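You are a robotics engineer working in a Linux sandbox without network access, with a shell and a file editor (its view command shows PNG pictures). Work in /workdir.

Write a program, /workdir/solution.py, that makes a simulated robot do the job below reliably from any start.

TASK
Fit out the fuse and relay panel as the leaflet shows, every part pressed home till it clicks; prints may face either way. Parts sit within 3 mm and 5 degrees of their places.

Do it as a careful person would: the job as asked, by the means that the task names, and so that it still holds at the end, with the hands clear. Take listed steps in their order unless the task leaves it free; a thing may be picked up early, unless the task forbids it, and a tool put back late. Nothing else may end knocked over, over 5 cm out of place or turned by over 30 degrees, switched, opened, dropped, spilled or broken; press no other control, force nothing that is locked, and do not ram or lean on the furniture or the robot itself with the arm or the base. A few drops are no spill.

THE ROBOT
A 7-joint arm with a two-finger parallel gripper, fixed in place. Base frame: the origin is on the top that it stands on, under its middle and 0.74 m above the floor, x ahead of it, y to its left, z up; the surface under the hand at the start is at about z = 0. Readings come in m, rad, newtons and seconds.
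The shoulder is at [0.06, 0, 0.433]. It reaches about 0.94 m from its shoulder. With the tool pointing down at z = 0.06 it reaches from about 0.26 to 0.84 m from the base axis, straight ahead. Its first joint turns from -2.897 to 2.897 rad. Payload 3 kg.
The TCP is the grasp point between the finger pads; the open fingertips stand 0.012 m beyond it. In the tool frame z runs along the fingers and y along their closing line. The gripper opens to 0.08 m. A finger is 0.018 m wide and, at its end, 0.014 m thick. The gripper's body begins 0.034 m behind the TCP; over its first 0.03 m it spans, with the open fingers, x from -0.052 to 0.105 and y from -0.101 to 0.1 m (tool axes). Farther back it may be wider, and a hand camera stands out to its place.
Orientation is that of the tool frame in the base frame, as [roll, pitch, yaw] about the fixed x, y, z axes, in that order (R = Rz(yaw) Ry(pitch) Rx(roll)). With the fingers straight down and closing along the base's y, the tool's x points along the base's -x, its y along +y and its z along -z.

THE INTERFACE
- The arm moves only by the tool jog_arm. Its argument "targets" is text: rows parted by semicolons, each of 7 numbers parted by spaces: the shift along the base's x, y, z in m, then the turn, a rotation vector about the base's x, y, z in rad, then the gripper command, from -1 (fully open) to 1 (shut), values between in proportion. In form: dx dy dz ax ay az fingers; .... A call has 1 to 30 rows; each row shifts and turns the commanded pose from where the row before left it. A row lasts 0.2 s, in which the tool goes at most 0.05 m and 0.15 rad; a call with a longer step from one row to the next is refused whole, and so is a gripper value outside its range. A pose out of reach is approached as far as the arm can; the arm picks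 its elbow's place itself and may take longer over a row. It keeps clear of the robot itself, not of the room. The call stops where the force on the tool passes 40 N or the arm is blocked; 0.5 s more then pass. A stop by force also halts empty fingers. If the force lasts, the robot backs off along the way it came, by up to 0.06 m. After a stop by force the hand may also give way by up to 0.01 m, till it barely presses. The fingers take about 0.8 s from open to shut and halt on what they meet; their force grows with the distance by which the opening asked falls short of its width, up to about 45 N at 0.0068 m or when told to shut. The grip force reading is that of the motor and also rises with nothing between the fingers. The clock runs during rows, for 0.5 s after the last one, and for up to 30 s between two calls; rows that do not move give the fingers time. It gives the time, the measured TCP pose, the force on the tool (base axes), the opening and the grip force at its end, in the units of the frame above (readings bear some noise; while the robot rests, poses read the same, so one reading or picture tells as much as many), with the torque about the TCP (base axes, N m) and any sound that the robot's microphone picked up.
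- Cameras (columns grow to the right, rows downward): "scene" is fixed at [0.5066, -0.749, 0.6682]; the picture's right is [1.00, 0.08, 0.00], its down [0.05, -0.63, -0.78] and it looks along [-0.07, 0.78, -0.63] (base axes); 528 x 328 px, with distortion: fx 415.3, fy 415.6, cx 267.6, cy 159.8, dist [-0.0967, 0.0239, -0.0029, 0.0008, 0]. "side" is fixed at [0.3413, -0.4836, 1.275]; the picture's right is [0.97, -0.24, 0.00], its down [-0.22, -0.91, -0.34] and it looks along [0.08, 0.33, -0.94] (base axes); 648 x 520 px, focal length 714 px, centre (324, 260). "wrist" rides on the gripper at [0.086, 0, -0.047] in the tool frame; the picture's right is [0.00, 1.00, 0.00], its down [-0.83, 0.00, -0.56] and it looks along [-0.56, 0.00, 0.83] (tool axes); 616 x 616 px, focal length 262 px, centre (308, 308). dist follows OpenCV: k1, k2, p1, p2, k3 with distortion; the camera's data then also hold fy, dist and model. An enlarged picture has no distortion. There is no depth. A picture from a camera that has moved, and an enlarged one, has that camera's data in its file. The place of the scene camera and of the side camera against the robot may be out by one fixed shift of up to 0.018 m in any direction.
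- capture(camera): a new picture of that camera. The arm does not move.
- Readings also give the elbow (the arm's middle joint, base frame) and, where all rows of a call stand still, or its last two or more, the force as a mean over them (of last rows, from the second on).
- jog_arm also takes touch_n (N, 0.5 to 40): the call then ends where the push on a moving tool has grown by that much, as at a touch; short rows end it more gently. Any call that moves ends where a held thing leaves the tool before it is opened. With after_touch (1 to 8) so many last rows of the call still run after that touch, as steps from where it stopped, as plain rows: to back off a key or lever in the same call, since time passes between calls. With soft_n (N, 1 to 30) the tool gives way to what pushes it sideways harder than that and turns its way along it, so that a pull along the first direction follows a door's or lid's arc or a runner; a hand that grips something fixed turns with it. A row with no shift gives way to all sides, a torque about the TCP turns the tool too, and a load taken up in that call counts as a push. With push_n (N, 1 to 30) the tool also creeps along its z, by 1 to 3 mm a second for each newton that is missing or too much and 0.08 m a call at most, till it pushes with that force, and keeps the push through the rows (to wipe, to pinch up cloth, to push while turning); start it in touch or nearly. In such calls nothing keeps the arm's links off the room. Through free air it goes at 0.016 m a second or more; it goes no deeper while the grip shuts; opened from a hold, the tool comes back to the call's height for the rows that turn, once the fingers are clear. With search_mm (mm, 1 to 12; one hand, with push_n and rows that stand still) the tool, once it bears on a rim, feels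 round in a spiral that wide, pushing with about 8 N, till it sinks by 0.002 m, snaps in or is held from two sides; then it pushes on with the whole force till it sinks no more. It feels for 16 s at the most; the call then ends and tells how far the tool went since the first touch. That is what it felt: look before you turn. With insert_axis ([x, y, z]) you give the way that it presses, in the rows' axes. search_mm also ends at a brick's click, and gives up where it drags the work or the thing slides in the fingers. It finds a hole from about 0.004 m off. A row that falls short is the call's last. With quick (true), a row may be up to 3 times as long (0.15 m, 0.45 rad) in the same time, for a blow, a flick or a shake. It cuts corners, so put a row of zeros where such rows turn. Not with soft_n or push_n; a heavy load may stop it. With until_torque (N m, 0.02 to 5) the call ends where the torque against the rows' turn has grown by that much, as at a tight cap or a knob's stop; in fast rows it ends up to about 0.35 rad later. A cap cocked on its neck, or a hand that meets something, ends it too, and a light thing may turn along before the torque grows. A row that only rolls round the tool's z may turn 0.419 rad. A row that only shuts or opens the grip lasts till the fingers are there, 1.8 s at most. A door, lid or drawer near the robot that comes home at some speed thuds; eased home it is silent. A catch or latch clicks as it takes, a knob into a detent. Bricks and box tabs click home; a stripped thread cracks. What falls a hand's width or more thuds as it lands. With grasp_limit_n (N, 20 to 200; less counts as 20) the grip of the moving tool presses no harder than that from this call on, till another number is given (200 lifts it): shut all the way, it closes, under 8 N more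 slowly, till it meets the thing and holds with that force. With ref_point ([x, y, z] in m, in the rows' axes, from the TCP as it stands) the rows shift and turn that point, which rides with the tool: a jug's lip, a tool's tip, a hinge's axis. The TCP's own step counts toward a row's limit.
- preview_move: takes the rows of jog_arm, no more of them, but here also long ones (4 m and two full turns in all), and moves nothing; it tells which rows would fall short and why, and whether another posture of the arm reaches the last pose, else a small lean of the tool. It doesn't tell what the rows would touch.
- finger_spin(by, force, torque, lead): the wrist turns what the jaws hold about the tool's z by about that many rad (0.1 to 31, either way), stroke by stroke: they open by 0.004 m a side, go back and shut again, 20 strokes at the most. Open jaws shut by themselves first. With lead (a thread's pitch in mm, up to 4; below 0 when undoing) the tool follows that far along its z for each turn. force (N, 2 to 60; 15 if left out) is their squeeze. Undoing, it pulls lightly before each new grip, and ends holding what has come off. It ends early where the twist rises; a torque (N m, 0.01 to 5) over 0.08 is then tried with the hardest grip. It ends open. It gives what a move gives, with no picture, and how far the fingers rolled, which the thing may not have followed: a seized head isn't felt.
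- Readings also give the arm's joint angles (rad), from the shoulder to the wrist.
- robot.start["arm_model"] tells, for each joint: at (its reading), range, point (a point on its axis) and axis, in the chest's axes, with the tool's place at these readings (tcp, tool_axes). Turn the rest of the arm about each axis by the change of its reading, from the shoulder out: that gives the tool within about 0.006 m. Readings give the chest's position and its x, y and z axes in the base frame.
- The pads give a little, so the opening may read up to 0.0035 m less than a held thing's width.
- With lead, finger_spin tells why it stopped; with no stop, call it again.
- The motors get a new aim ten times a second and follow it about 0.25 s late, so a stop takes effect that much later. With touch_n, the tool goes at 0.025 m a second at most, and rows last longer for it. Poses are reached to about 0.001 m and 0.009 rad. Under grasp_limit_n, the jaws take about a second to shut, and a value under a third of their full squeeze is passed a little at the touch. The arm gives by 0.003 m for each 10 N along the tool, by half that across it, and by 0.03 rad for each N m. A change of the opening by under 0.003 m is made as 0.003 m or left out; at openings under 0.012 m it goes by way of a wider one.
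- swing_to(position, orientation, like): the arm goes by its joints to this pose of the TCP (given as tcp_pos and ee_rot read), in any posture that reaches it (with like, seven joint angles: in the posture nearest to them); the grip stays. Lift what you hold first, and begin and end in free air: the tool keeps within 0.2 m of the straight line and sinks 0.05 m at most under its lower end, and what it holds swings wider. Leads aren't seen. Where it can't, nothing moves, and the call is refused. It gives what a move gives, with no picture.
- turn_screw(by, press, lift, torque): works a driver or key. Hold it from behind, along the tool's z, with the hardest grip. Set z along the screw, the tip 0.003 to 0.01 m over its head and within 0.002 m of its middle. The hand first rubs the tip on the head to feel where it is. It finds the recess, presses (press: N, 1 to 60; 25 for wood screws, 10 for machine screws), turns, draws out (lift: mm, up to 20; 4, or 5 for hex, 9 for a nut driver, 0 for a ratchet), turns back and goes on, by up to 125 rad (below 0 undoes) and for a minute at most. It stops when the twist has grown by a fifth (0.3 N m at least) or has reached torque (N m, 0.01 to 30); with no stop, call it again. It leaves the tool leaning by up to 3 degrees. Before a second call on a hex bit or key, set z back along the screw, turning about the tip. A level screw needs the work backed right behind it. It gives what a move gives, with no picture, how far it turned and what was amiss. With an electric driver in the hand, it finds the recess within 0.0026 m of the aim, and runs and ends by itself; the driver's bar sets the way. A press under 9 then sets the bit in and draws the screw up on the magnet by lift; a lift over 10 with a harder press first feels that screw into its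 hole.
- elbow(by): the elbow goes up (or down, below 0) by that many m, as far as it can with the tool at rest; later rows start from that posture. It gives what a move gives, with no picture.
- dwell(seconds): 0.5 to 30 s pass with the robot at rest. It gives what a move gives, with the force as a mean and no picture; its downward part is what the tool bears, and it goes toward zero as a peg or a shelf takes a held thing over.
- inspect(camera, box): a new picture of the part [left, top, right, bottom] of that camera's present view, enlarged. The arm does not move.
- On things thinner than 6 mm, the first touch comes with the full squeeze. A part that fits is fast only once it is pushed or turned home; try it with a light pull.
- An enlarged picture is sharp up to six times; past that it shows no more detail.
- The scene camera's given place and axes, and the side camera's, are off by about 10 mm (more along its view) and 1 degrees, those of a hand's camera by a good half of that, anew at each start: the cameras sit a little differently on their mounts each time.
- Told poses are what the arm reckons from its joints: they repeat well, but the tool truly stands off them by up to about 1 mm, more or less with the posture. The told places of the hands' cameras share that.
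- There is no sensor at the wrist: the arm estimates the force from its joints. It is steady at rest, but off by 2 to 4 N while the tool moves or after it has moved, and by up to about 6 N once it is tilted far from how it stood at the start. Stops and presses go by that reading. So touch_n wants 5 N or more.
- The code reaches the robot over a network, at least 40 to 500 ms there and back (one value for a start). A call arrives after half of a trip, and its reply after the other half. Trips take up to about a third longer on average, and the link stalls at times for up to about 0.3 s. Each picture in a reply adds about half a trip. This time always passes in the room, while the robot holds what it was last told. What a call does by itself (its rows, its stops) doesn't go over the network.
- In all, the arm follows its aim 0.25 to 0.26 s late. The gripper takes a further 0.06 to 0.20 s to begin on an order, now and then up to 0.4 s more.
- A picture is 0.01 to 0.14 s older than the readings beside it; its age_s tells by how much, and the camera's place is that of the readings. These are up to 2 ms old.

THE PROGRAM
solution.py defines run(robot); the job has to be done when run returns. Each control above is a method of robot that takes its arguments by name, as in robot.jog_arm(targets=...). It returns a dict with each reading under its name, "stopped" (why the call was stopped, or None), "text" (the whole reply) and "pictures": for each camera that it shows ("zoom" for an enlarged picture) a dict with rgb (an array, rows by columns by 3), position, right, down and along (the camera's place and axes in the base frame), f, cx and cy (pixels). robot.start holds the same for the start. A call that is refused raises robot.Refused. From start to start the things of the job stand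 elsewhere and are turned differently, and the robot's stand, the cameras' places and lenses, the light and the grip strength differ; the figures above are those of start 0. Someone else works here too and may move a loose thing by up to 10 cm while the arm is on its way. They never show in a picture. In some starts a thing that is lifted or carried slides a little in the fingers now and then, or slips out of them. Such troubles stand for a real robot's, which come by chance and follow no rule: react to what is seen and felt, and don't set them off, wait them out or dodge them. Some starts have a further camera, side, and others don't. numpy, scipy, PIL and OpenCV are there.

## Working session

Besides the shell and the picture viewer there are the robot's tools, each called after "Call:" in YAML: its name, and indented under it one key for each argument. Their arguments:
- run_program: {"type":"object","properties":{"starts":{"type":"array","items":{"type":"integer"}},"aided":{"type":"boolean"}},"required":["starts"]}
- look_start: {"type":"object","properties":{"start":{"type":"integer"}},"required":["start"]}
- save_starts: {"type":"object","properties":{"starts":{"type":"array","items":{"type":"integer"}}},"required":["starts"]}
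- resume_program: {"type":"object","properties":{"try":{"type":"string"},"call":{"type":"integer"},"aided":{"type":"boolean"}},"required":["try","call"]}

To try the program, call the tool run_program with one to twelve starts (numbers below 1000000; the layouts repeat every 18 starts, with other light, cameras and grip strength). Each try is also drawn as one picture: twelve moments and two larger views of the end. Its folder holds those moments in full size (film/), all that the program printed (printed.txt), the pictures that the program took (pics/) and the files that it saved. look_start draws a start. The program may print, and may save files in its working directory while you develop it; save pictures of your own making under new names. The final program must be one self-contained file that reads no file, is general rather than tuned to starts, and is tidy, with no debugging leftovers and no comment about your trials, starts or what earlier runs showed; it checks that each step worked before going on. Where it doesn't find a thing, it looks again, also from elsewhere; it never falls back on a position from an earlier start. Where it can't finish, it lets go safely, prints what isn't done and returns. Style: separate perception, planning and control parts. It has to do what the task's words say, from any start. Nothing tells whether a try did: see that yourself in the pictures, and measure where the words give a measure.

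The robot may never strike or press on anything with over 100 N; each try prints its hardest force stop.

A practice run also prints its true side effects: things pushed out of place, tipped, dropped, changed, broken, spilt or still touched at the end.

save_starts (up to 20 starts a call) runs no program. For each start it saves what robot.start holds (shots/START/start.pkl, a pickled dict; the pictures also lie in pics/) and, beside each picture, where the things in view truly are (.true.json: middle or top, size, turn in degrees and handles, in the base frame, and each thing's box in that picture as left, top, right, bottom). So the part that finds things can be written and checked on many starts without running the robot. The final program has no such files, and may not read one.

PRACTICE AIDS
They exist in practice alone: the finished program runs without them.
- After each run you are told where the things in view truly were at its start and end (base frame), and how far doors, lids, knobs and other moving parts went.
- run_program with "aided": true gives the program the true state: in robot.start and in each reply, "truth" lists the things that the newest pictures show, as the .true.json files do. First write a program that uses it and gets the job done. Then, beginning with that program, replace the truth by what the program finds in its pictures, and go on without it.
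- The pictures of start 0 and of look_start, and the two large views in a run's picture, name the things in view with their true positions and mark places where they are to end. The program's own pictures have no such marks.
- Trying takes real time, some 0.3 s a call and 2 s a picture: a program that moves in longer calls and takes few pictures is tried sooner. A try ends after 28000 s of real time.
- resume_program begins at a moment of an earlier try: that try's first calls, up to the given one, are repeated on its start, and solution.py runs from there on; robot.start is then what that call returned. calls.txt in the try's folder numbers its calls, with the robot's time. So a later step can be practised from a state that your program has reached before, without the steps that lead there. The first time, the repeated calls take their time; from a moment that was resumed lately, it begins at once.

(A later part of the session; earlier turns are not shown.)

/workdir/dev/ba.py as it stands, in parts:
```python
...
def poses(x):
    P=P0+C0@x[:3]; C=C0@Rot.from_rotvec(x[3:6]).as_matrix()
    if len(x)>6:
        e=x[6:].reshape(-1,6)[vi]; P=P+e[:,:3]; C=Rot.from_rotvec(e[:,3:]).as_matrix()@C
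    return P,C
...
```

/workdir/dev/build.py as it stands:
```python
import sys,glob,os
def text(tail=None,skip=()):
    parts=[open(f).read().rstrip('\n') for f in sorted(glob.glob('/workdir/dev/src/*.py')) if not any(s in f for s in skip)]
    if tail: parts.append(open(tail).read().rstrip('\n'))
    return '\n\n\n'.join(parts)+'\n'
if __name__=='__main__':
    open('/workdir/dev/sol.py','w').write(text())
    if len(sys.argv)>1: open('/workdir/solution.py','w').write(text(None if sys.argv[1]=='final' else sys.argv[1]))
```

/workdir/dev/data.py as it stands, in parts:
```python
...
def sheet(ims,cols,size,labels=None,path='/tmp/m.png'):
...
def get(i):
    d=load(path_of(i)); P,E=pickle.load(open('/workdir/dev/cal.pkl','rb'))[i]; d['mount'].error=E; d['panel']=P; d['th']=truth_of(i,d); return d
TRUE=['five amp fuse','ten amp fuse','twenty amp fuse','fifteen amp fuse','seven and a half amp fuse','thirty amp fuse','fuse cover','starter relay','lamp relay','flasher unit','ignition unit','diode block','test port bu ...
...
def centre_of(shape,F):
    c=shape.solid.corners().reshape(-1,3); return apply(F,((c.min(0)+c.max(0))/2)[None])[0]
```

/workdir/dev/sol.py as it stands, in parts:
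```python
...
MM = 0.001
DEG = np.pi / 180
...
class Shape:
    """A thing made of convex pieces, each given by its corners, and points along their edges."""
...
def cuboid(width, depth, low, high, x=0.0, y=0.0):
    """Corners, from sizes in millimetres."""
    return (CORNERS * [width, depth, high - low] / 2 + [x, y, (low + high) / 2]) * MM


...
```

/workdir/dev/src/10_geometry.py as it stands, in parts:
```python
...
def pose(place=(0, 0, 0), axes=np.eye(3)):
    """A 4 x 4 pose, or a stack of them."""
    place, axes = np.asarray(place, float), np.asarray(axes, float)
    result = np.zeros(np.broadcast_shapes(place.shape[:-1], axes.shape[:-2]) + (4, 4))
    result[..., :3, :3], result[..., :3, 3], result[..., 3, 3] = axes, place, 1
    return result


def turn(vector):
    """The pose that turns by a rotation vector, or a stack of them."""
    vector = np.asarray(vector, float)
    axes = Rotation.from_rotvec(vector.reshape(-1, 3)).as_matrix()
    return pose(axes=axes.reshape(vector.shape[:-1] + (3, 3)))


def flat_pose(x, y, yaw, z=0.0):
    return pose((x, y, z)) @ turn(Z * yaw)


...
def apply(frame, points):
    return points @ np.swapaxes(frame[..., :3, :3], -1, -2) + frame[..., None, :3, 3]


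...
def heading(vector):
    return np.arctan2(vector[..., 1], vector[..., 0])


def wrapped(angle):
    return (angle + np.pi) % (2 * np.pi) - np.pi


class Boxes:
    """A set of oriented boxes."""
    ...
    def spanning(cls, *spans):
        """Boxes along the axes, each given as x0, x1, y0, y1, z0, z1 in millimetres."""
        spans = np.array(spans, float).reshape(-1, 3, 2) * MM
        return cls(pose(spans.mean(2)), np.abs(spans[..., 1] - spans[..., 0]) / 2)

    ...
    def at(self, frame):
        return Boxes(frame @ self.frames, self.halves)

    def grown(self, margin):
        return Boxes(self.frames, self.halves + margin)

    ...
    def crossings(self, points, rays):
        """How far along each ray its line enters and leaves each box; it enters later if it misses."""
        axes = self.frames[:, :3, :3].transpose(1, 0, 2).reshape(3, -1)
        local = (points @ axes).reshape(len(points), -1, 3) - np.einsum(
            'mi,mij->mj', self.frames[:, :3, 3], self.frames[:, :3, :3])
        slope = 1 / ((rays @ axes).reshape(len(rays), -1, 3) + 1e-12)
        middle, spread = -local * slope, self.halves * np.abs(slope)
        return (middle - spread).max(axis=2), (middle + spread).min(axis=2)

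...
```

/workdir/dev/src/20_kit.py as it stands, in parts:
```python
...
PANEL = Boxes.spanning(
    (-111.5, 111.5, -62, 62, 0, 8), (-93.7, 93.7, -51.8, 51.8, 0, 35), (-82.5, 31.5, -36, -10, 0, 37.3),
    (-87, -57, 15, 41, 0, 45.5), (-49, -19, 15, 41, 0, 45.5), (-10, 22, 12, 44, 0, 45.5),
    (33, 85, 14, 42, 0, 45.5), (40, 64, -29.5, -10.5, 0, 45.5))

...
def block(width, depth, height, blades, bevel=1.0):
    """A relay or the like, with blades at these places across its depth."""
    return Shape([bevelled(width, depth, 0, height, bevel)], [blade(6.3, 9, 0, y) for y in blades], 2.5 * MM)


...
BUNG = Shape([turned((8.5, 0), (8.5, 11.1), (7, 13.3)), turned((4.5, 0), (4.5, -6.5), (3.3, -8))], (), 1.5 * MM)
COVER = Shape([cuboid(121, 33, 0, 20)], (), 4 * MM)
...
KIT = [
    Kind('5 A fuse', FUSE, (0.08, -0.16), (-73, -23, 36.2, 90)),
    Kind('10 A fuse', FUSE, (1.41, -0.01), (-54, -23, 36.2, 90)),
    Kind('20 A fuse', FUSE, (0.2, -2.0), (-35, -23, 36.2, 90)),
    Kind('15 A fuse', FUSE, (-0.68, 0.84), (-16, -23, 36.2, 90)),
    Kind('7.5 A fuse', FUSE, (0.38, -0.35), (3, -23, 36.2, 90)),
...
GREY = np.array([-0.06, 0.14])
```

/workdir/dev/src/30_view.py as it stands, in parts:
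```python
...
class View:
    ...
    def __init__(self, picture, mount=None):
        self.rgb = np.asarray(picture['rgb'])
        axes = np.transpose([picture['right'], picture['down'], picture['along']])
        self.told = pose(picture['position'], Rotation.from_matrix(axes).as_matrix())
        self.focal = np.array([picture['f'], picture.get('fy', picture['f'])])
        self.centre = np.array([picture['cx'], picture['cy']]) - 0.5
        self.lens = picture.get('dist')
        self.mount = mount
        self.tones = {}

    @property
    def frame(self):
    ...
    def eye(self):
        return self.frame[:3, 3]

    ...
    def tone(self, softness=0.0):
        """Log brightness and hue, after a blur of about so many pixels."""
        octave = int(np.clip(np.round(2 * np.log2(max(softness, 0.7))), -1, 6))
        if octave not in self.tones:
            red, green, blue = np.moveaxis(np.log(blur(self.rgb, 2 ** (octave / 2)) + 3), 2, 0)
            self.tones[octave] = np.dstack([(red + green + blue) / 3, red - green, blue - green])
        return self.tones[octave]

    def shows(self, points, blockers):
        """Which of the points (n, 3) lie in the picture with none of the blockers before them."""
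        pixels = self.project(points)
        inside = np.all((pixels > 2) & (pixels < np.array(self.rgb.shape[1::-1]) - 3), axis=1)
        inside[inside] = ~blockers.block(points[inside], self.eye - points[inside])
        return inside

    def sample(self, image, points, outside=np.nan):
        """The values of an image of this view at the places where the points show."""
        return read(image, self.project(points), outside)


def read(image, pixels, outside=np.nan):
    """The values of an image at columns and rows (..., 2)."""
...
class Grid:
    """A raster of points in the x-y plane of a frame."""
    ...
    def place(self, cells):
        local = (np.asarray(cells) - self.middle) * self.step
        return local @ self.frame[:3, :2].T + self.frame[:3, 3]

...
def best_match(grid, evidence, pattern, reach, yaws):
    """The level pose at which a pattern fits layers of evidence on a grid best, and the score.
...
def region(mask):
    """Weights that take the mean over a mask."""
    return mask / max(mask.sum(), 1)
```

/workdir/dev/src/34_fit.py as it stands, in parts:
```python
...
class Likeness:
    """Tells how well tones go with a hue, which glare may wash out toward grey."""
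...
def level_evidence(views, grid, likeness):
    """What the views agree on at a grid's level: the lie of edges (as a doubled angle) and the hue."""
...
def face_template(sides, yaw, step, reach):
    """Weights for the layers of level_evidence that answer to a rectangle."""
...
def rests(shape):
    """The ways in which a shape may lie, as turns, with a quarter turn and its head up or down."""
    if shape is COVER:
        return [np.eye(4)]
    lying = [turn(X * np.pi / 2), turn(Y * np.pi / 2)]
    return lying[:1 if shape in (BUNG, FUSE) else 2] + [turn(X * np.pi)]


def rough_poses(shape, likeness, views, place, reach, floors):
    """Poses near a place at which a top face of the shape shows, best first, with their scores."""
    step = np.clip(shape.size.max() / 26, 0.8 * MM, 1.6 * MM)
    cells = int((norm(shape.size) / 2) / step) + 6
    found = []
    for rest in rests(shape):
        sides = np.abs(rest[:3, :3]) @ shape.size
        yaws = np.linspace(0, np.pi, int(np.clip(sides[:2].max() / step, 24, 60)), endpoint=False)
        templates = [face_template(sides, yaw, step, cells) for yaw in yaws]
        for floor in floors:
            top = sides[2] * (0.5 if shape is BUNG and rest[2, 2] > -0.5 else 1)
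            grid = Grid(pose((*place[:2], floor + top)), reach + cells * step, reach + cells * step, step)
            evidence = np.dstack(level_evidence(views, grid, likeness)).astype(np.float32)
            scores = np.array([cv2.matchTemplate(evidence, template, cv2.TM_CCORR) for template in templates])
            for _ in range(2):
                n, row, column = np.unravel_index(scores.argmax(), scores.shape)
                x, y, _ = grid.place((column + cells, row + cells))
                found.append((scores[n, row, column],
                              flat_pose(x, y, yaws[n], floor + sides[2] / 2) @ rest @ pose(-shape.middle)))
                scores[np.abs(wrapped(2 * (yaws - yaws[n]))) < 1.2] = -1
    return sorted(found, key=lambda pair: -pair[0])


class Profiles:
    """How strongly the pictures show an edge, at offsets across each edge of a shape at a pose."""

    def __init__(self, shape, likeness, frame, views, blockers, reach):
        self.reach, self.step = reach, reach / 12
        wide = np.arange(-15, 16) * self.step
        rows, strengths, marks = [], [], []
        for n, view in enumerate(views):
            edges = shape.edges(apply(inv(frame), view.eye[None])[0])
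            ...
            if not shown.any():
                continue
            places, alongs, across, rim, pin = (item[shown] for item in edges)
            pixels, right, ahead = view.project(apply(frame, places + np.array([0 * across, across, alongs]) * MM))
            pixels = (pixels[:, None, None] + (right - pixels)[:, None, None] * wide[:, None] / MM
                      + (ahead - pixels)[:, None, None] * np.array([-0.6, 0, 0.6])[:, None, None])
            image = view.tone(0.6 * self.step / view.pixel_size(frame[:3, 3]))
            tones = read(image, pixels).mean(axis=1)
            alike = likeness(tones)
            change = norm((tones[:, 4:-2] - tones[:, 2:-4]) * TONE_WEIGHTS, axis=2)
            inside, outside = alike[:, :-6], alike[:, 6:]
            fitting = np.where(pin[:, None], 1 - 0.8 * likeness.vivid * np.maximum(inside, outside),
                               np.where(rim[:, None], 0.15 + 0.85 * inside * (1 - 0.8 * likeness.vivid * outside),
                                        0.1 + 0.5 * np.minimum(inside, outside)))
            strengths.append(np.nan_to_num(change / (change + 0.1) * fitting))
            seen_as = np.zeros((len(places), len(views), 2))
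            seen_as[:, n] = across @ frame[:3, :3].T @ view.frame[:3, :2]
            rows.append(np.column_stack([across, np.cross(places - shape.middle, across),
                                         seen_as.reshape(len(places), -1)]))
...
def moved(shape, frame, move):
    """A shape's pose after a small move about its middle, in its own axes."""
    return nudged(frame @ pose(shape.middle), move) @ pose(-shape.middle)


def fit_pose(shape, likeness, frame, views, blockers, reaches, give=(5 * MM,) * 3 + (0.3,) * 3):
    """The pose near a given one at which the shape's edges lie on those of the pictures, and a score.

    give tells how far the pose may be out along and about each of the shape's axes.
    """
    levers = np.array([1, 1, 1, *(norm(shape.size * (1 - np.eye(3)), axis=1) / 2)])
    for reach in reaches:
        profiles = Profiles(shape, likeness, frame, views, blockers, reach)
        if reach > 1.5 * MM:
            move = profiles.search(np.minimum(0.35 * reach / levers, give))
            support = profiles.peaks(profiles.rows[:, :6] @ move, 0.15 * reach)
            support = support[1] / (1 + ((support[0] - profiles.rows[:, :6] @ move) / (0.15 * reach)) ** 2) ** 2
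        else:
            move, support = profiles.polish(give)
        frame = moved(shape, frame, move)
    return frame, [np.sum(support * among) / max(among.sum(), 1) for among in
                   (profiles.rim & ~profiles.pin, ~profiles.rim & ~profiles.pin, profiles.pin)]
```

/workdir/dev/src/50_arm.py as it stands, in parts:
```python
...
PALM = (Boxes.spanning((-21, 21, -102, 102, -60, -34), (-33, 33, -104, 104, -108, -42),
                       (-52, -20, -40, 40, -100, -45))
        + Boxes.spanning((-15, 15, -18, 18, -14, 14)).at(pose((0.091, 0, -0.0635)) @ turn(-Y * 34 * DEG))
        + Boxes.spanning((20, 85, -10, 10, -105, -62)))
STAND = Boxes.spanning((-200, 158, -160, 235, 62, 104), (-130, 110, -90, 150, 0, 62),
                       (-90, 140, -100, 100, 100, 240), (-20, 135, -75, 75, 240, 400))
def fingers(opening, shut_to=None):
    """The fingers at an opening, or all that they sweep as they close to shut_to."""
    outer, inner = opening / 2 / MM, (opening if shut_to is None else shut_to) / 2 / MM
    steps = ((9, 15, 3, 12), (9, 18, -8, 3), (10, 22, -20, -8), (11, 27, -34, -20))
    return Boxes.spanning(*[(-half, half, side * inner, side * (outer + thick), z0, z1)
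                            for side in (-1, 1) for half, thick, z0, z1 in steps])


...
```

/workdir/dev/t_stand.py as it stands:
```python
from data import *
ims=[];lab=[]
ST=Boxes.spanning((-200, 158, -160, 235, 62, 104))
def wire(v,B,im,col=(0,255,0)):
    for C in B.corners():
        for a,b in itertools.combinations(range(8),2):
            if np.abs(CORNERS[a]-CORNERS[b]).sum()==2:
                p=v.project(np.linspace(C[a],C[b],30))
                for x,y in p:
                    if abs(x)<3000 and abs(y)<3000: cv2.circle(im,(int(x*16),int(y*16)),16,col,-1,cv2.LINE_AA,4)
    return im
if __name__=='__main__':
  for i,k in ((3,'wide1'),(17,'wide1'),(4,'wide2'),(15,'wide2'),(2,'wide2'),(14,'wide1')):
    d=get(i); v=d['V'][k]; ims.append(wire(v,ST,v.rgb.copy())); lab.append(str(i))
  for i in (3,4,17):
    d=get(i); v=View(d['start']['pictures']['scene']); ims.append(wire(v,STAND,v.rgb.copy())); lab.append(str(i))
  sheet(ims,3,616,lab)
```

View /tmp/m.png

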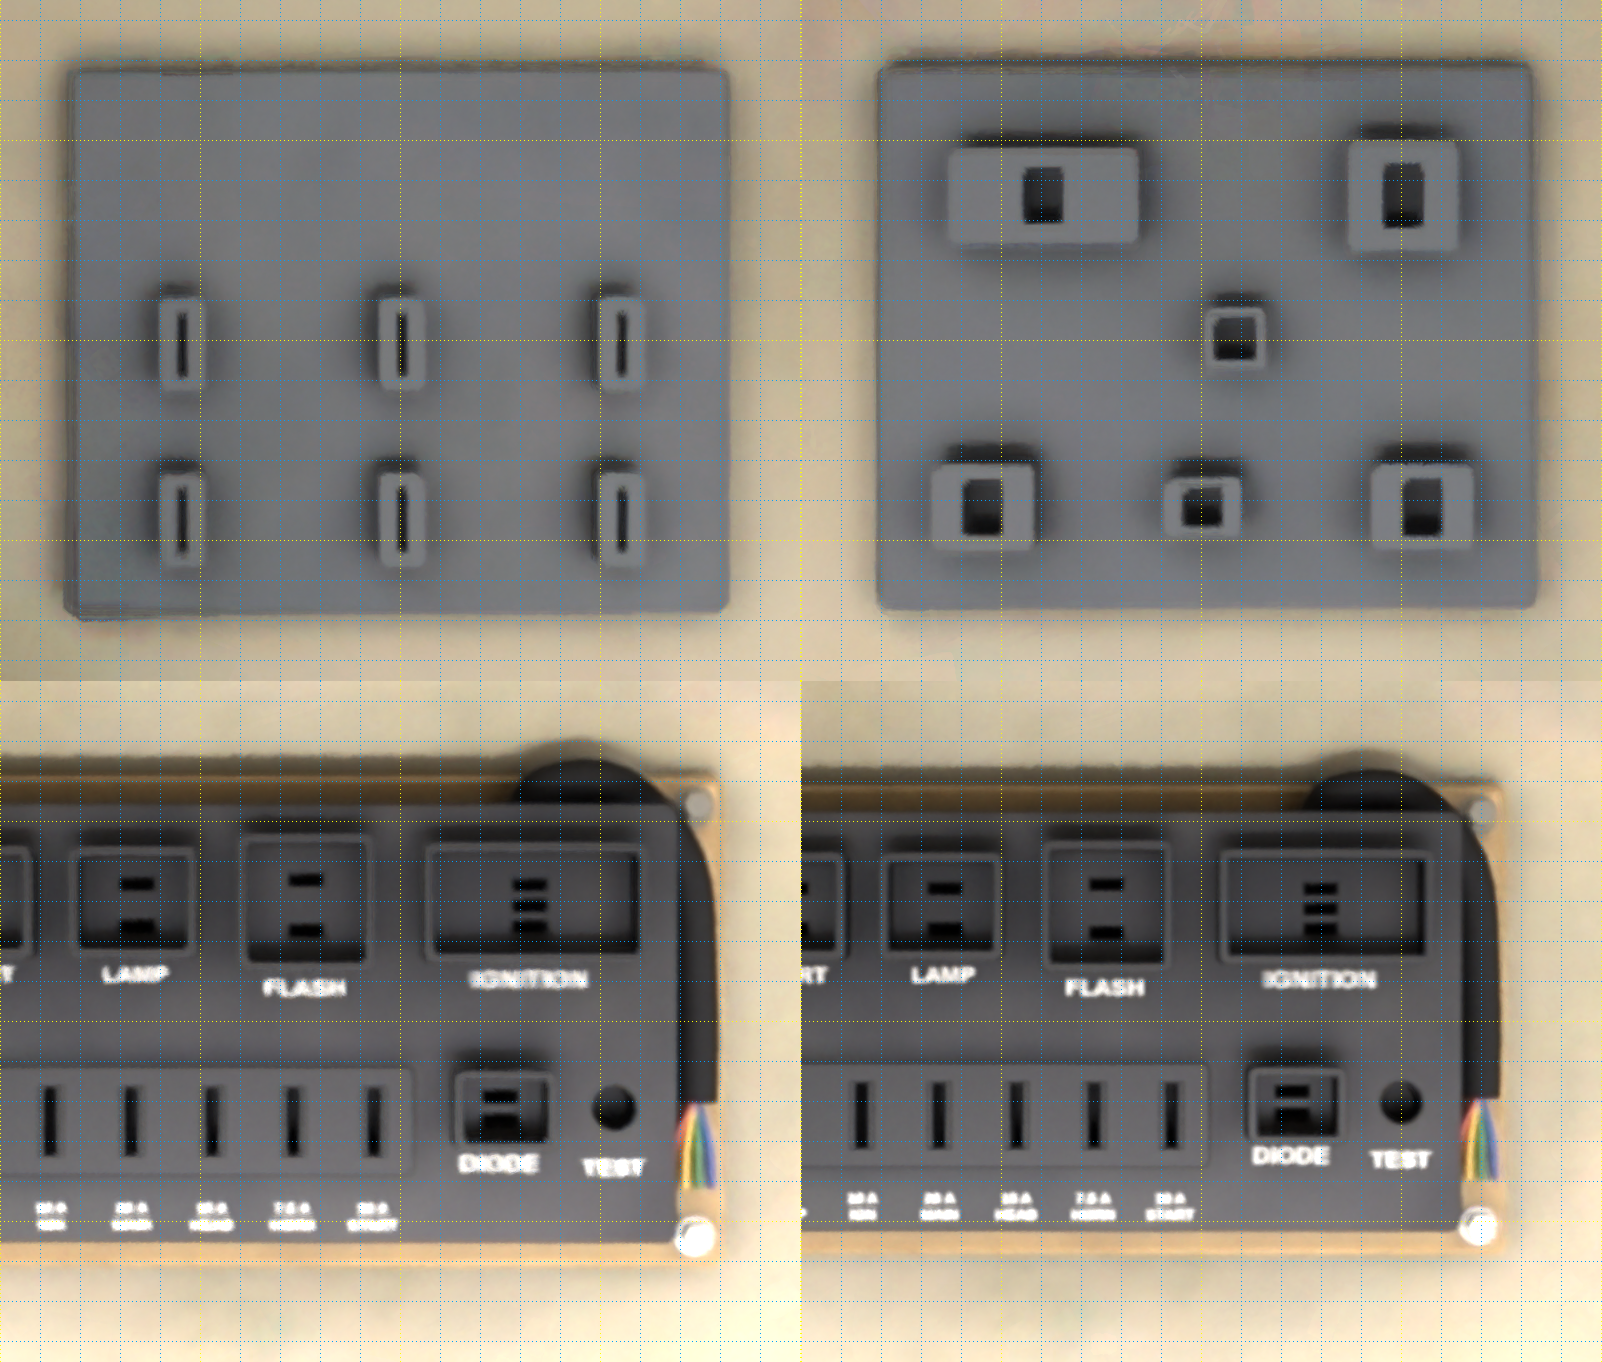

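```bash
cd /workdir/dev; python3 - <<'E'
s=open('src/20_kit.py').read()
s=s.replace('''    (33, 85, 14, 42, 0, 45.5), (40, 64, -29.5, -10.5, 0, 45.5))''','''    (33, 85, 14, 42, 0, 45.5), (40, 64, -29.5, -10.5, 0, 45.5),
    (94, 110, -42, 58, 0, 22), (56, 100, 50, 67, 0, 28),
    *[(x - 5, x + 5, y - 5, y + 5, 0, 13) for x in (-104, 104) for y in (-54, 54)])

# The leaflet's frame lies under the middle of its foot.
PAGE = Shape([apply(turn(-X * 29 * DEG), cuboid(421, 2, 3, 304, y=1))], (), 12 * MM)
LEAFLET = Boxes.spanning((-213, 213, -2, 170, 0, 306)).at(turn(-X * 29 * DEG))

BOARDS = [Shape([cuboid(170, 140, 0, 8)] + [cuboid(*size, 7.5, height, *place) for size, place in holders], (), 6 * MM)
          for height, holders in (
              (17, [((11.5, 23.3), (x, y)) for x in (-55, 0, 55) for y in (-1, -45)]),
              (19, [((47.6, 23.6), (-40, 36)), ((27.6, 27.6), (50, 36)), ((15.5, 15.5), (8, 0)),
                    ((25.6, 21.6), (-55, -42)), ((19.6, 14.6), (0, -42)), ((25.6, 21.6), (55, -42))]))]''')
open('src/20_kit.py','w').write(s)

s=open('src/50_arm.py').read()
s=s.replace("(-200, 158, -160, 235, 62, 104)","(-200, 149, -135, 218, 66, 104)").replace("(-130, 110, -90, 150, 0, 62)","(-130, 110, -90, 150, 0, 66)")
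s=s.replace("steps = ((9, 15, 3, 12), (9, 18, -8, 3), (10, 22, -20, -8), (11, 27, -34, -20))","steps = ((9, 14.3, -6, 12), (9, 18.5, -13, -6), (10, 23, -20, -13), (11, 31, -34, -20))")
open('src/50_arm.py','w').write(s)

s=open('src/30_view.py').read()
s=s.replace('''        self.tones = {}
''','''        self.tones = {}
        self.hidden = np.zeros(self.rgb.shape[:2], bool)
''')
s=s.replace('''        return self.tones[octave]
''','''            self.tones[octave][self.hidden] = np.nan
        return self.tones[octave]

    def hide(self, boxes):
        """Leave out what the boxes cover from now on."""
        rows, columns = np.indices(np.array(self.hidden.shape) // 6) * 6 + 3
        rays = self.rays(np.column_stack([columns.ravel(), rows.ravel()]))
        covered = ndimage.binary_dilation(boxes.block(self.eye + 0 * rays, rays).reshape(rows.shape))
        self.hidden |= cv2.resize(covered.astype(np.uint8), self.hidden.shape[::-1]) > 0
        self.tones = {}
''')
s=s.replace('''        inside[inside] = ~blockers.block(points[inside], self.eye - points[inside])
        return inside
''','''        inside[inside] = ~self.hidden[tuple(pixels[inside, ::-1].astype(int).T)]
        return inside & ~blockers.block(points, self.eye - points)
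''')
open('src/30_view.py','w').write(s)
s=open('src/10_geometry.py').read()
s=s.replace('''        local = (points @ axes).reshape(len(points), -1, 3) - np''','''        local = (points @ axes).reshape(len(points), len(self), 3) - np''').replace("reshape(len(rays), -1, 3)","reshape(len(rays), len(self), 3)")
open('src/10_geometry.py','w').write(s)

s=open('src/34_fit.py').read()
a=s.index('def rough_poses'); b=s.index('class Profiles')
s=s[:a]+'''def face_matches(sides, likeness, views, zone, halves, level, step, count):
    """The best level poses of a rectangle within a zone, with their scores; no two of them alike."""
    cells = int(norm(sides[:2]) / 2 / step) + 6
    yaws = np.linspace(0, np.pi, int(np.clip(max(sides[:2]) / step, 16, 60)), endpoint=False)
    grid = Grid(pose(Z * (level - zone[2, 3])) @ zone, *(np.array(halves) + cells * step), step)
    evidence = np.dstack(level_evidence(views, grid, likeness)).astype(np.float32)
    scores = np.array([cv2.matchTemplate(evidence, face_template(sides, yaw, step, cells), cv2.TM_CCORR)
                       for yaw in yaws])
    found, apart = [], int(0.6 * max(sides[:2]) / step)
    for _ in range(count):
        n, row, column = np.unravel_index(scores.argmax(), scores.shape)
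        frame = pose(grid.place((column + cells, row + cells)), zone[:3, :3]) @ turn(Z * yaws[n])
        found.append((scores[n, row, column], frame))
        scores[np.abs(wrapped(2 * (yaws - yaws[n]))) < 1.8,
               max(row - apart, 0):row + apart, max(column - apart, 0):column + apart] = -1
    return found


def rough_poses(shape, likeness, views, zone, halves, floors, step, count):
    """Poses within a zone at which a top face of the shape shows, best first, with their scores."""
    found = []
    for rest, floor in itertools.product(rests(shape), floors):
        sides = np.abs(rest[:3, :3]) @ shape.size
        top = sides[2] * (0.5 if shape is BUNG and rest[2, 2] > -0.5 else 1)
        for score, frame in face_matches(sides, likeness, views, zone, halves, floor + top, step, count):
            found.append((score, frame @ pose(Z * (sides[2] / 2 - top)) @ rest @ pose(-shape.middle)))
    found.sort(key=lambda pair: -pair[0])
    distinct = []
    for score, frame in found:
        if not any(alike(shape, frame, other) for _, other in distinct):
            distinct.append((score, frame))
    return distinct


def middle(shape, frame):
    return apply(frame, shape.middle[None])[0]


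def alike(shape, one, other):
    """Whether the shape's body takes up about the same room at two poses."""
    return (norm(middle(shape, one) - middle(shape, other)) < 0.5 * shape.size.max()
            and np.abs(np.sum(one[:3, :3] * other[:3, :3], axis=0)).min() > 0.85)


'''+s[b:]
s=s.replace("            alike = likeness(tones)","            hue = likeness(tones)").replace("inside, outside = alike[:, :-6], alike[:, 6:]","inside, outside = hue[:, :-6], hue[:, 6:]")
s=s.replace('''    return frame, [np.sum(support * among) / max(among.sum(), 1) for among in
                   (profiles.rim & ~profiles.pin, ~profiles.rim & ~profiles.pin, profiles.pin)]''','''    groups = ((1, profiles.rim & ~profiles.pin), (0.7, ~profiles.rim & ~profiles.pin), (0.5, profiles.pin))
    return sum(weight * np.sum(support * among) / (among.sum() + 5) for weight, among in groups), frame''').replace("of the pictures, and a score.","of the pictures, after its score.")
s+='''

def best(fits):
    return max(fits, key=lambda fit: fit[0])


def locate(shape, likeness, seeds, views, blockers):
    """The best fit from rough poses, which may be end for end, on the wrong side or propped up."""
    def fit(frame, spin, reaches):
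        return fit_pose(shape, likeness, moved(shape, frame, [0, 0, 0, *spin]), views, blockers, reaches)

    def reversals(frame):
        if shape is COVER:
            return [0 * Z]
        return [0 * Z, np.pi * (X if abs(frame[2, 0]) > 0.7 else Y)]

    fits = [fit(frame, spin, (5 * MM, 2.5 * MM)) for frame in seeds for spin in reversals(frame)]
    fits.sort(key=lambda pair: -pair[0])
    for _, frame in fits[:2]:
        for axis in np.eye(3)[np.argsort(np.abs(frame[2, :3]))[:2]]:
            lean = 0.35 * 0.03 / max(norm(shape.size * (1 - axis)), 0.03)
            fits += [fit(frame, axis * lean * side, (5 * MM, 5 * MM, 2.5 * MM)) for side in (-1, 1)]
    _, frame = best(fits)
    square = shape is not BUNG and abs(shape.size[0] - shape.size[1]) < 4.5 * MM
    return best(fit(frame, spin, (4 * MM, 2 * MM, 1.2 * MM, 1.2 * MM))
                for spin in reversals(frame) + [Z * np.pi / 2] * int(square))
'''
open('src/34_fit.py','w').write(s)
E
cat > src/36_survey.py <<'E'
# ======================================================================================
# Perception: the survey of the bench
# ======================================================================================

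ZONE = (0.45, 0.32)
LEVEL = (0.05, 0.05, 0.001, 0.002, 0.002, 0.2)


def table_hue(views, panel):
    points = Grid(panel, 0.4, 0.15, 0.005).points.reshape(-1, 3)
    return np.nanmedian(np.concatenate([view.sample(view.tone(), points) for view in views]), axis=0)[1:]


def find_leaflet(views, panel, table):
    """The leaflet stands behind the panel: a wide stretch without the table's hue."""
    grey = Likeness(GREY, table)
    grid = Grid(panel @ pose((0, 0.2, 0)), 0.5, 0.17, 0.004)
    paper = level_evidence(views, grid, grey)[2]

    def pattern(x, y):
        return [region((np.abs(x) < 0.2) & (y > 0) & (y < 0.03))
                - region((np.abs(x) < 0.2) & (y < 0) & (y > -0.03))
                - 0.5 * region((np.abs(np.abs(x) - 0.24) < 0.02) & (np.abs(y - 0.01) < 0.01))]

    frame, score = best_match(grid, [paper], pattern, 0.27, np.arange(-30, 31, 2) * DEG)
    if score < 0.25:
        return None
    return fit_pose(PAGE, grey, frame, views, Boxes(), (0.025, 0.012, 0.005), LEVEL)[1]


def find_boards(views, panel, table):
    """The poses of the two boards that the parts came on."""
    grey = Likeness(GREY, table)
    fits = []
    for _, rough in face_matches(BOARDS[0].size, grey, views, panel, ZONE, 0.008, 0.004, 6):
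        rough[2, 3] = panel[2, 3]
        if norm(rough[:2, 3] - panel[:2, 3]) > 0.12:
            for (n, board), yaw in itertools.product(enumerate(BOARDS), (0, np.pi)):
                fits.append((*fit_pose(board, grey, rough @ turn(Z * yaw), views, Boxes(), (0.01, 0.004), LEVEL), n))
    boards = {}
    for score, frame, n in sorted(fits, key=lambda fit: -fit[0]):
        if score > 0.1 and n not in boards and all(norm(frame[:2, 3] - at[:2, 3]) > 0.12 for at in boards.values()):
            boards[n] = frame
    return boards


def find_tall_things(views, panel, table, depth):
    """Boxes round whatever else stands on the bench: columns that no view sees the table through."""
    grid = Grid(panel @ pose((0, (depth - 0.36) / 2, 0)), 0.66, (depth + 0.36) / 2, 0.01)
    strange = []
    for view in views:
        tones = view.tone(2)
        away = np.where(view.hidden, np.nan, norm(tones[..., 1:] - table, axis=2) > 0.085).astype(np.float32)
        strange.append(cv2.dilate(away, np.ones((5, 5))) + 0 * away)
    heights, standing = np.zeros(grid.points.shape[:2]), True
    for z in np.arange(0.02, 0.3, 0.02):
        seen = np.array([view.sample(image, grid.points + Z * z) for view, image in zip(views, strange)])
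        standing &= ~np.any(seen < 0.5, axis=0) & (np.sum(seen >= 0.5, axis=0) >= (2 if z < 0.07 else 0))
        heights[standing] = z
    things = Boxes()
    labels, _ = ndimage.label(ndimage.binary_opening(heights > 0.05, np.ones((3, 3))))
    for rows, columns in ndimage.find_objects(labels):
        low = (np.array([columns.start, rows.start]) - grid.middle - 1.5) * grid.step
        high = (np.array([columns.stop, rows.stop]) - grid.middle + 0.5) * grid.step
        span = np.array([low[0], high[0], low[1], high[1], 0, heights[rows, columns].max() + 0.02])
        things += Boxes.spanning(span / MM).at(grid.frame)
    return things


def candidates(kind, table, views, zone, halves, floors):
    """Poses at which a part may lie in the survey's pictures, best first, with their scores."""
    shape, likeness = kind.shape, Likeness(kind.hue, table)
    step = np.clip(shape.size.max() / 15, 1.2 * MM, 2.2 * MM)
    rough = rough_poses(shape, likeness, views, zone, halves, floors, step, 3 if likeness.vivid else 6)
    fits = []
    for score, frame in rough[:4 if likeness.vivid else 12]:
        for spin in (0 * Z, frame[2, :3] * np.pi):
            try:
                fit = fit_pose(shape, likeness, moved(shape, frame, [0, 0, 0, *spin]), views, Boxes(), (6 * MM, 3 * MM))
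                fits.append((fit[0], fit[1], score))
            except Trouble:
                continue
    return sorted(fits, key=lambda fit: -fit[0]*fit[2])
E
cat > t_survey.py <<'E'
from data import *
from t_stand import wire
import multiprocessing as mp
cv2.setNumThreads(1)
def one(i):
    d=get(i); V=d['V']; P=d['panel']; th=d['th']; t0=time.time(); out=[]
    wide=[V[k] for k in V if k[:4]=='wide']; mid=[V[k] for k in V if k[:3]=='mid']
    for v in wide+mid: v.hide((fingers(0.08)+PALM[:2]).grown(0.003).at(v.tool)+STAND)
    table=table_hue(mid,P)
    leaf=find_leaflet(wide,P,table); T=flat_pose(*th['leaflet']['centre'][:2],th['leaflet']['yaw']*DEG)@pose((0,-0.097,0))
    e=inv(T)@leaf; out.append(f'{i} leaf {(e[:3,3]/MM).round(1)} {heading(e[:3,0])/DEG:.1f}')
    for v in wide+mid: v.hide(LEAFLET.at(leaf))
    B=find_boards(wide+mid,P,table)
    for n,name in enumerate(('fuse parts board','relay parts board')):
        if n not in B: out.append('MISSING BOARD'); continue
        e=inv(flat_pose(*th[name]['centre'][:2],th[name]['yaw']*DEG))@B[n]; out.append(f'b {(e[:3,3]/MM).round(1)} {heading(e[:3,0])/DEG:.1f}')
    t1=time.time()
    C={}
    for kind,n in zip(KIT,TRUE):
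        c=candidates(kind,table,mid+wide[:0],P,ZONE,(0,0.008)); C[kind.name]=c
        errs=[norm(centre_of(kind.shape,F)-th[n]['centre'])/MM for s,F,r in c]
        good=next((k for k,e in enumerate(errs) if e<9),None); bad=next((k for k,e in enumerate(errs) if e>=9),None)
        f=lambda k:'-' if k is None else '%.2f*%.2f@%d'%(c[k][0],c[k][2],errs[k])
        if good!=0 or (bad is not None and c[bad][0]*c[bad][2]>0.7*c[0][0]*c[0][2]): out.append(f'\n    {kind.name} rank {good} good {f(good)} bad {f(bad)}')
    t2=time.time()
    known=PANEL.at(P)
    for n in B: known+=BOARDS[n].solid.at(B[n])
    for v in wide: v.hide(known)
    tall=find_tall_things(wide,P,table,apply(inv(P),leaf[None,:3,3])[0,1]+0.19)
    out.append(f'\n    tall {[(apply(inv(P),f[None,:3,3])[0,:2].round(2).tolist(),(2*h).round(2).tolist()) for f,h in zip(tall.frames,tall.halves)]} times {t1-t0:.1f} {t2-t1:.1f} {time.time()-t2:.1f}')
    return ' '.join(out)
if __name__=='__main__':
    with mp.Pool(2) as p:
        for r in p.imap(one,[int(a) for a in sys.argv[1:]] or range(18)): print(r,flush=True)
E
python3 build.py; time OMP_NUM_THREADS=1 python3 t_survey.py 0 1 2 3
```

```text
0 leaf [ -22.7 -164.2   -0.5] 7.3 b [-1.4  0.6  0.9] 0.4 b [-0.3  1.  -1. ] 0.3 
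    5 A fuse rank 4 good 0.27*1.06@8 bad 0.45*0.83@238 
    20 A fuse rank None good - bad 0.21*0.77@135 
    7.5 A fuse rank None good - bad 0.20*1.07@206 
    fuse cover rank None good - bad 0.25*0.65@108 
    starter relay rank 6 good 0.12*0.78@5 bad 0.27*0.85@9 
    lamp relay rank 0 good 0.32*1.16@2 bad 0.25*1.16@9 
    flasher unit rank None good - bad 0.25*0.77@120 
    diode block rank 2 good 0.25*1.42@2 bad 0.39*1.30@450 
    tall [] times 0.9 32.8 0.1
1 leaf [-131.3 -183.3   -1.2] -0.4 b [369.1 291.4   0.5] -0.4 b [ 0.3 -2.1 -4. ] -0.5 
    5 A fuse rank None good - bad 0.54*1.16@484 
    10 A fuse rank None good - bad 0.23*0.97@495 
    15 A fuse rank None good - bad 0.14*0.80@434 
    7.5 A fuse rank 7 good 0.32*1.14@4 bad 0.45*1.12@521 
    30 A fuse rank 3 good 0.25*0.97@1 bad 0.27*1.20@204 
    fuse cover rank None good - bad 0.18*0.64@333 
    starter relay rank 0 good 0.29*1.28@1 bad 0.27*1.28@10 
    lamp relay rank None good - bad 0.36*0.88@242 
    flasher unit rank 3 good 0.18*1.14@1 bad 0.30*0.84@184 
    diode block rank 0 good 0.35*1.31@1 bad 0.33*1.14@10 
    tall [([-0.22, -0.05], [0.14, 0.1, 0.2])] times 1.0 33.2 0.1
2 leaf [-179.6 -172.5    2. ] -0.5 b [ 1.4  1.4 -0. ] 0.1 b [ 2.2  1.  -1.1] 0.2 
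    5 A fuse rank None good - bad 0.43*1.18@536 
    10 A fuse rank None good - bad 0.25*1.16@437 
    15 A fuse rank None good - bad 0.25*0.86@500 
    7.5 A fuse rank None good - bad 0.37*1.17@489 
    fuse cover rank 0 good 0.16*1.32@2 bad 0.17*0.89@346 
    lamp relay rank 6 good 0.22*1.16@3 bad 0.30*1.00@391 
    flasher unit rank 0 good 0.28*1.25@1 bad 0.25*1.25@9 
    diode block rank None good - bad 0.14*0.77@200 
    tall [] times 0.8 31.5 0.1
3 leaf [ 134.8 -154.8    0.5] 3.8 b [-0.6 -0.5 -0. ] -0.2 b [ 1.   1.1 -1.3] -0.1 
    20 A fuse rank 3 good 0.21*0.83@1 bad 0.23*0.81@147 
    7.5 A fuse rank None good - bad 0.42*1.05@237 
    30 A fuse rank 1 good 0.23*1.04@2 bad 0.21*1.24@54 
    starter relay rank None good - bad 0.11*0.79@214 
    lamp relay rank 9 good 0.23*1.10@3 bad 0.44*1.37@500 
    flasher unit rank 0 good 0.25*1.18@2 bad 0.23*1.13@9 
    diode block rank 3 good 0.17*1.30@2 bad 0.29*1.38@23 
    test port bung rank None good - bad 0.21*0.90@181 
    tall [] times 0.9 32.2 0.1
real	1m8.592s
user	2m14.152s
sys	0m0.756s
```

```bash
cd /workdir/dev; python3 - <<'E'
s=open('src/36_survey.py').read()
s=s.replace("grid = Grid(panel @ pose((0, 0.2, 0)), 0.5, 0.17, 0.004)","grid = Grid(panel @ pose((0, 0.22, 0)), 0.5, 0.14, 0.004)")
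s=s.replace("paper = level_evidence(views, grid, grey)[2]","paper = level_evidence(views, grid, grey)[2] - 0.5")
s=s.replace("np.arange(-30, 31, 2) * DEG)\n    if score < 0.25","np.arange(-30, 31, 2) * DEG)\n    if score < 0.3")
open('src/36_survey.py','w').write(s)
E
python3 build.py; cat > t_leaf.py <<'E'
from data import *
ims=[]
for i in range(18):
    d=get(i); V=d['V']; P=d['panel']; th=d['th']
    wide=[V[k] for k in V if k[:4]=='wide']; mid=[V[k] for k in V if k[:3]=='mid']
    for v in wide+mid: v.hide((fingers(0.08)+PALM[:2]).grown(0.003).at(v.tool)+STAND)
    table=table_hue(mid,P)
    leaf=find_leaflet(wide,P,table); T=flat_pose(*th['leaflet']['centre'][:2],th['leaflet']['yaw']*DEG)@pose((0,-0.097,0))
    if leaf is None: print(i,None)
    else: e=inv(T)@leaf; print(f'{i} leaf {(e[:3,3]/MM).round(1)} {heading(e[:3,0])/DEG:.1f}')
    g=Grid(P,0.6,0.42,0.003); ims.append(level_evidence(wide,g,Likeness(GREY,table))[2][::-1]*255)
sheet(ims[:12],4,401)
E
python3 t_leaf.py
```

```text
0 leaf [-0.4  1.4  1.5] -0.0
1 leaf [-259.7  190.     0.3] -2.9
2 leaf [-0.1  1.7  1.7] 0.1
3 leaf [1.5 1.7 1.5] 0.3
4 leaf [-1.8  0.1 -0.1] 0.0
5 leaf [ 0.1 -0.9  0.1] 0.0
6 leaf [415.1 216.6   0.3] 3.9
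7 leaf [ 1.2 11.4  0. ] 2.8
8 leaf [1.5 0.8 0.1] 0.4
9 leaf [5.6 8.3 2.3] 2.5
10 leaf [-1.  -0.2  1.2] 0.6
11 leaf [-0.2  0.7  2. ] -0.2
12 leaf [1.8 1.4 0.5] 0.4
13 leaf [-225.8  200.9   -0.3] -1.8
14 leaf [1.2 0.3 0.3] -0.3
15 leaf [3.2 0.8 0.9] 0.3
16 leaf [-409.4  238.7    1.1] -3.1
17 leaf [-1.8 -0.7  0.3] 0.1
```

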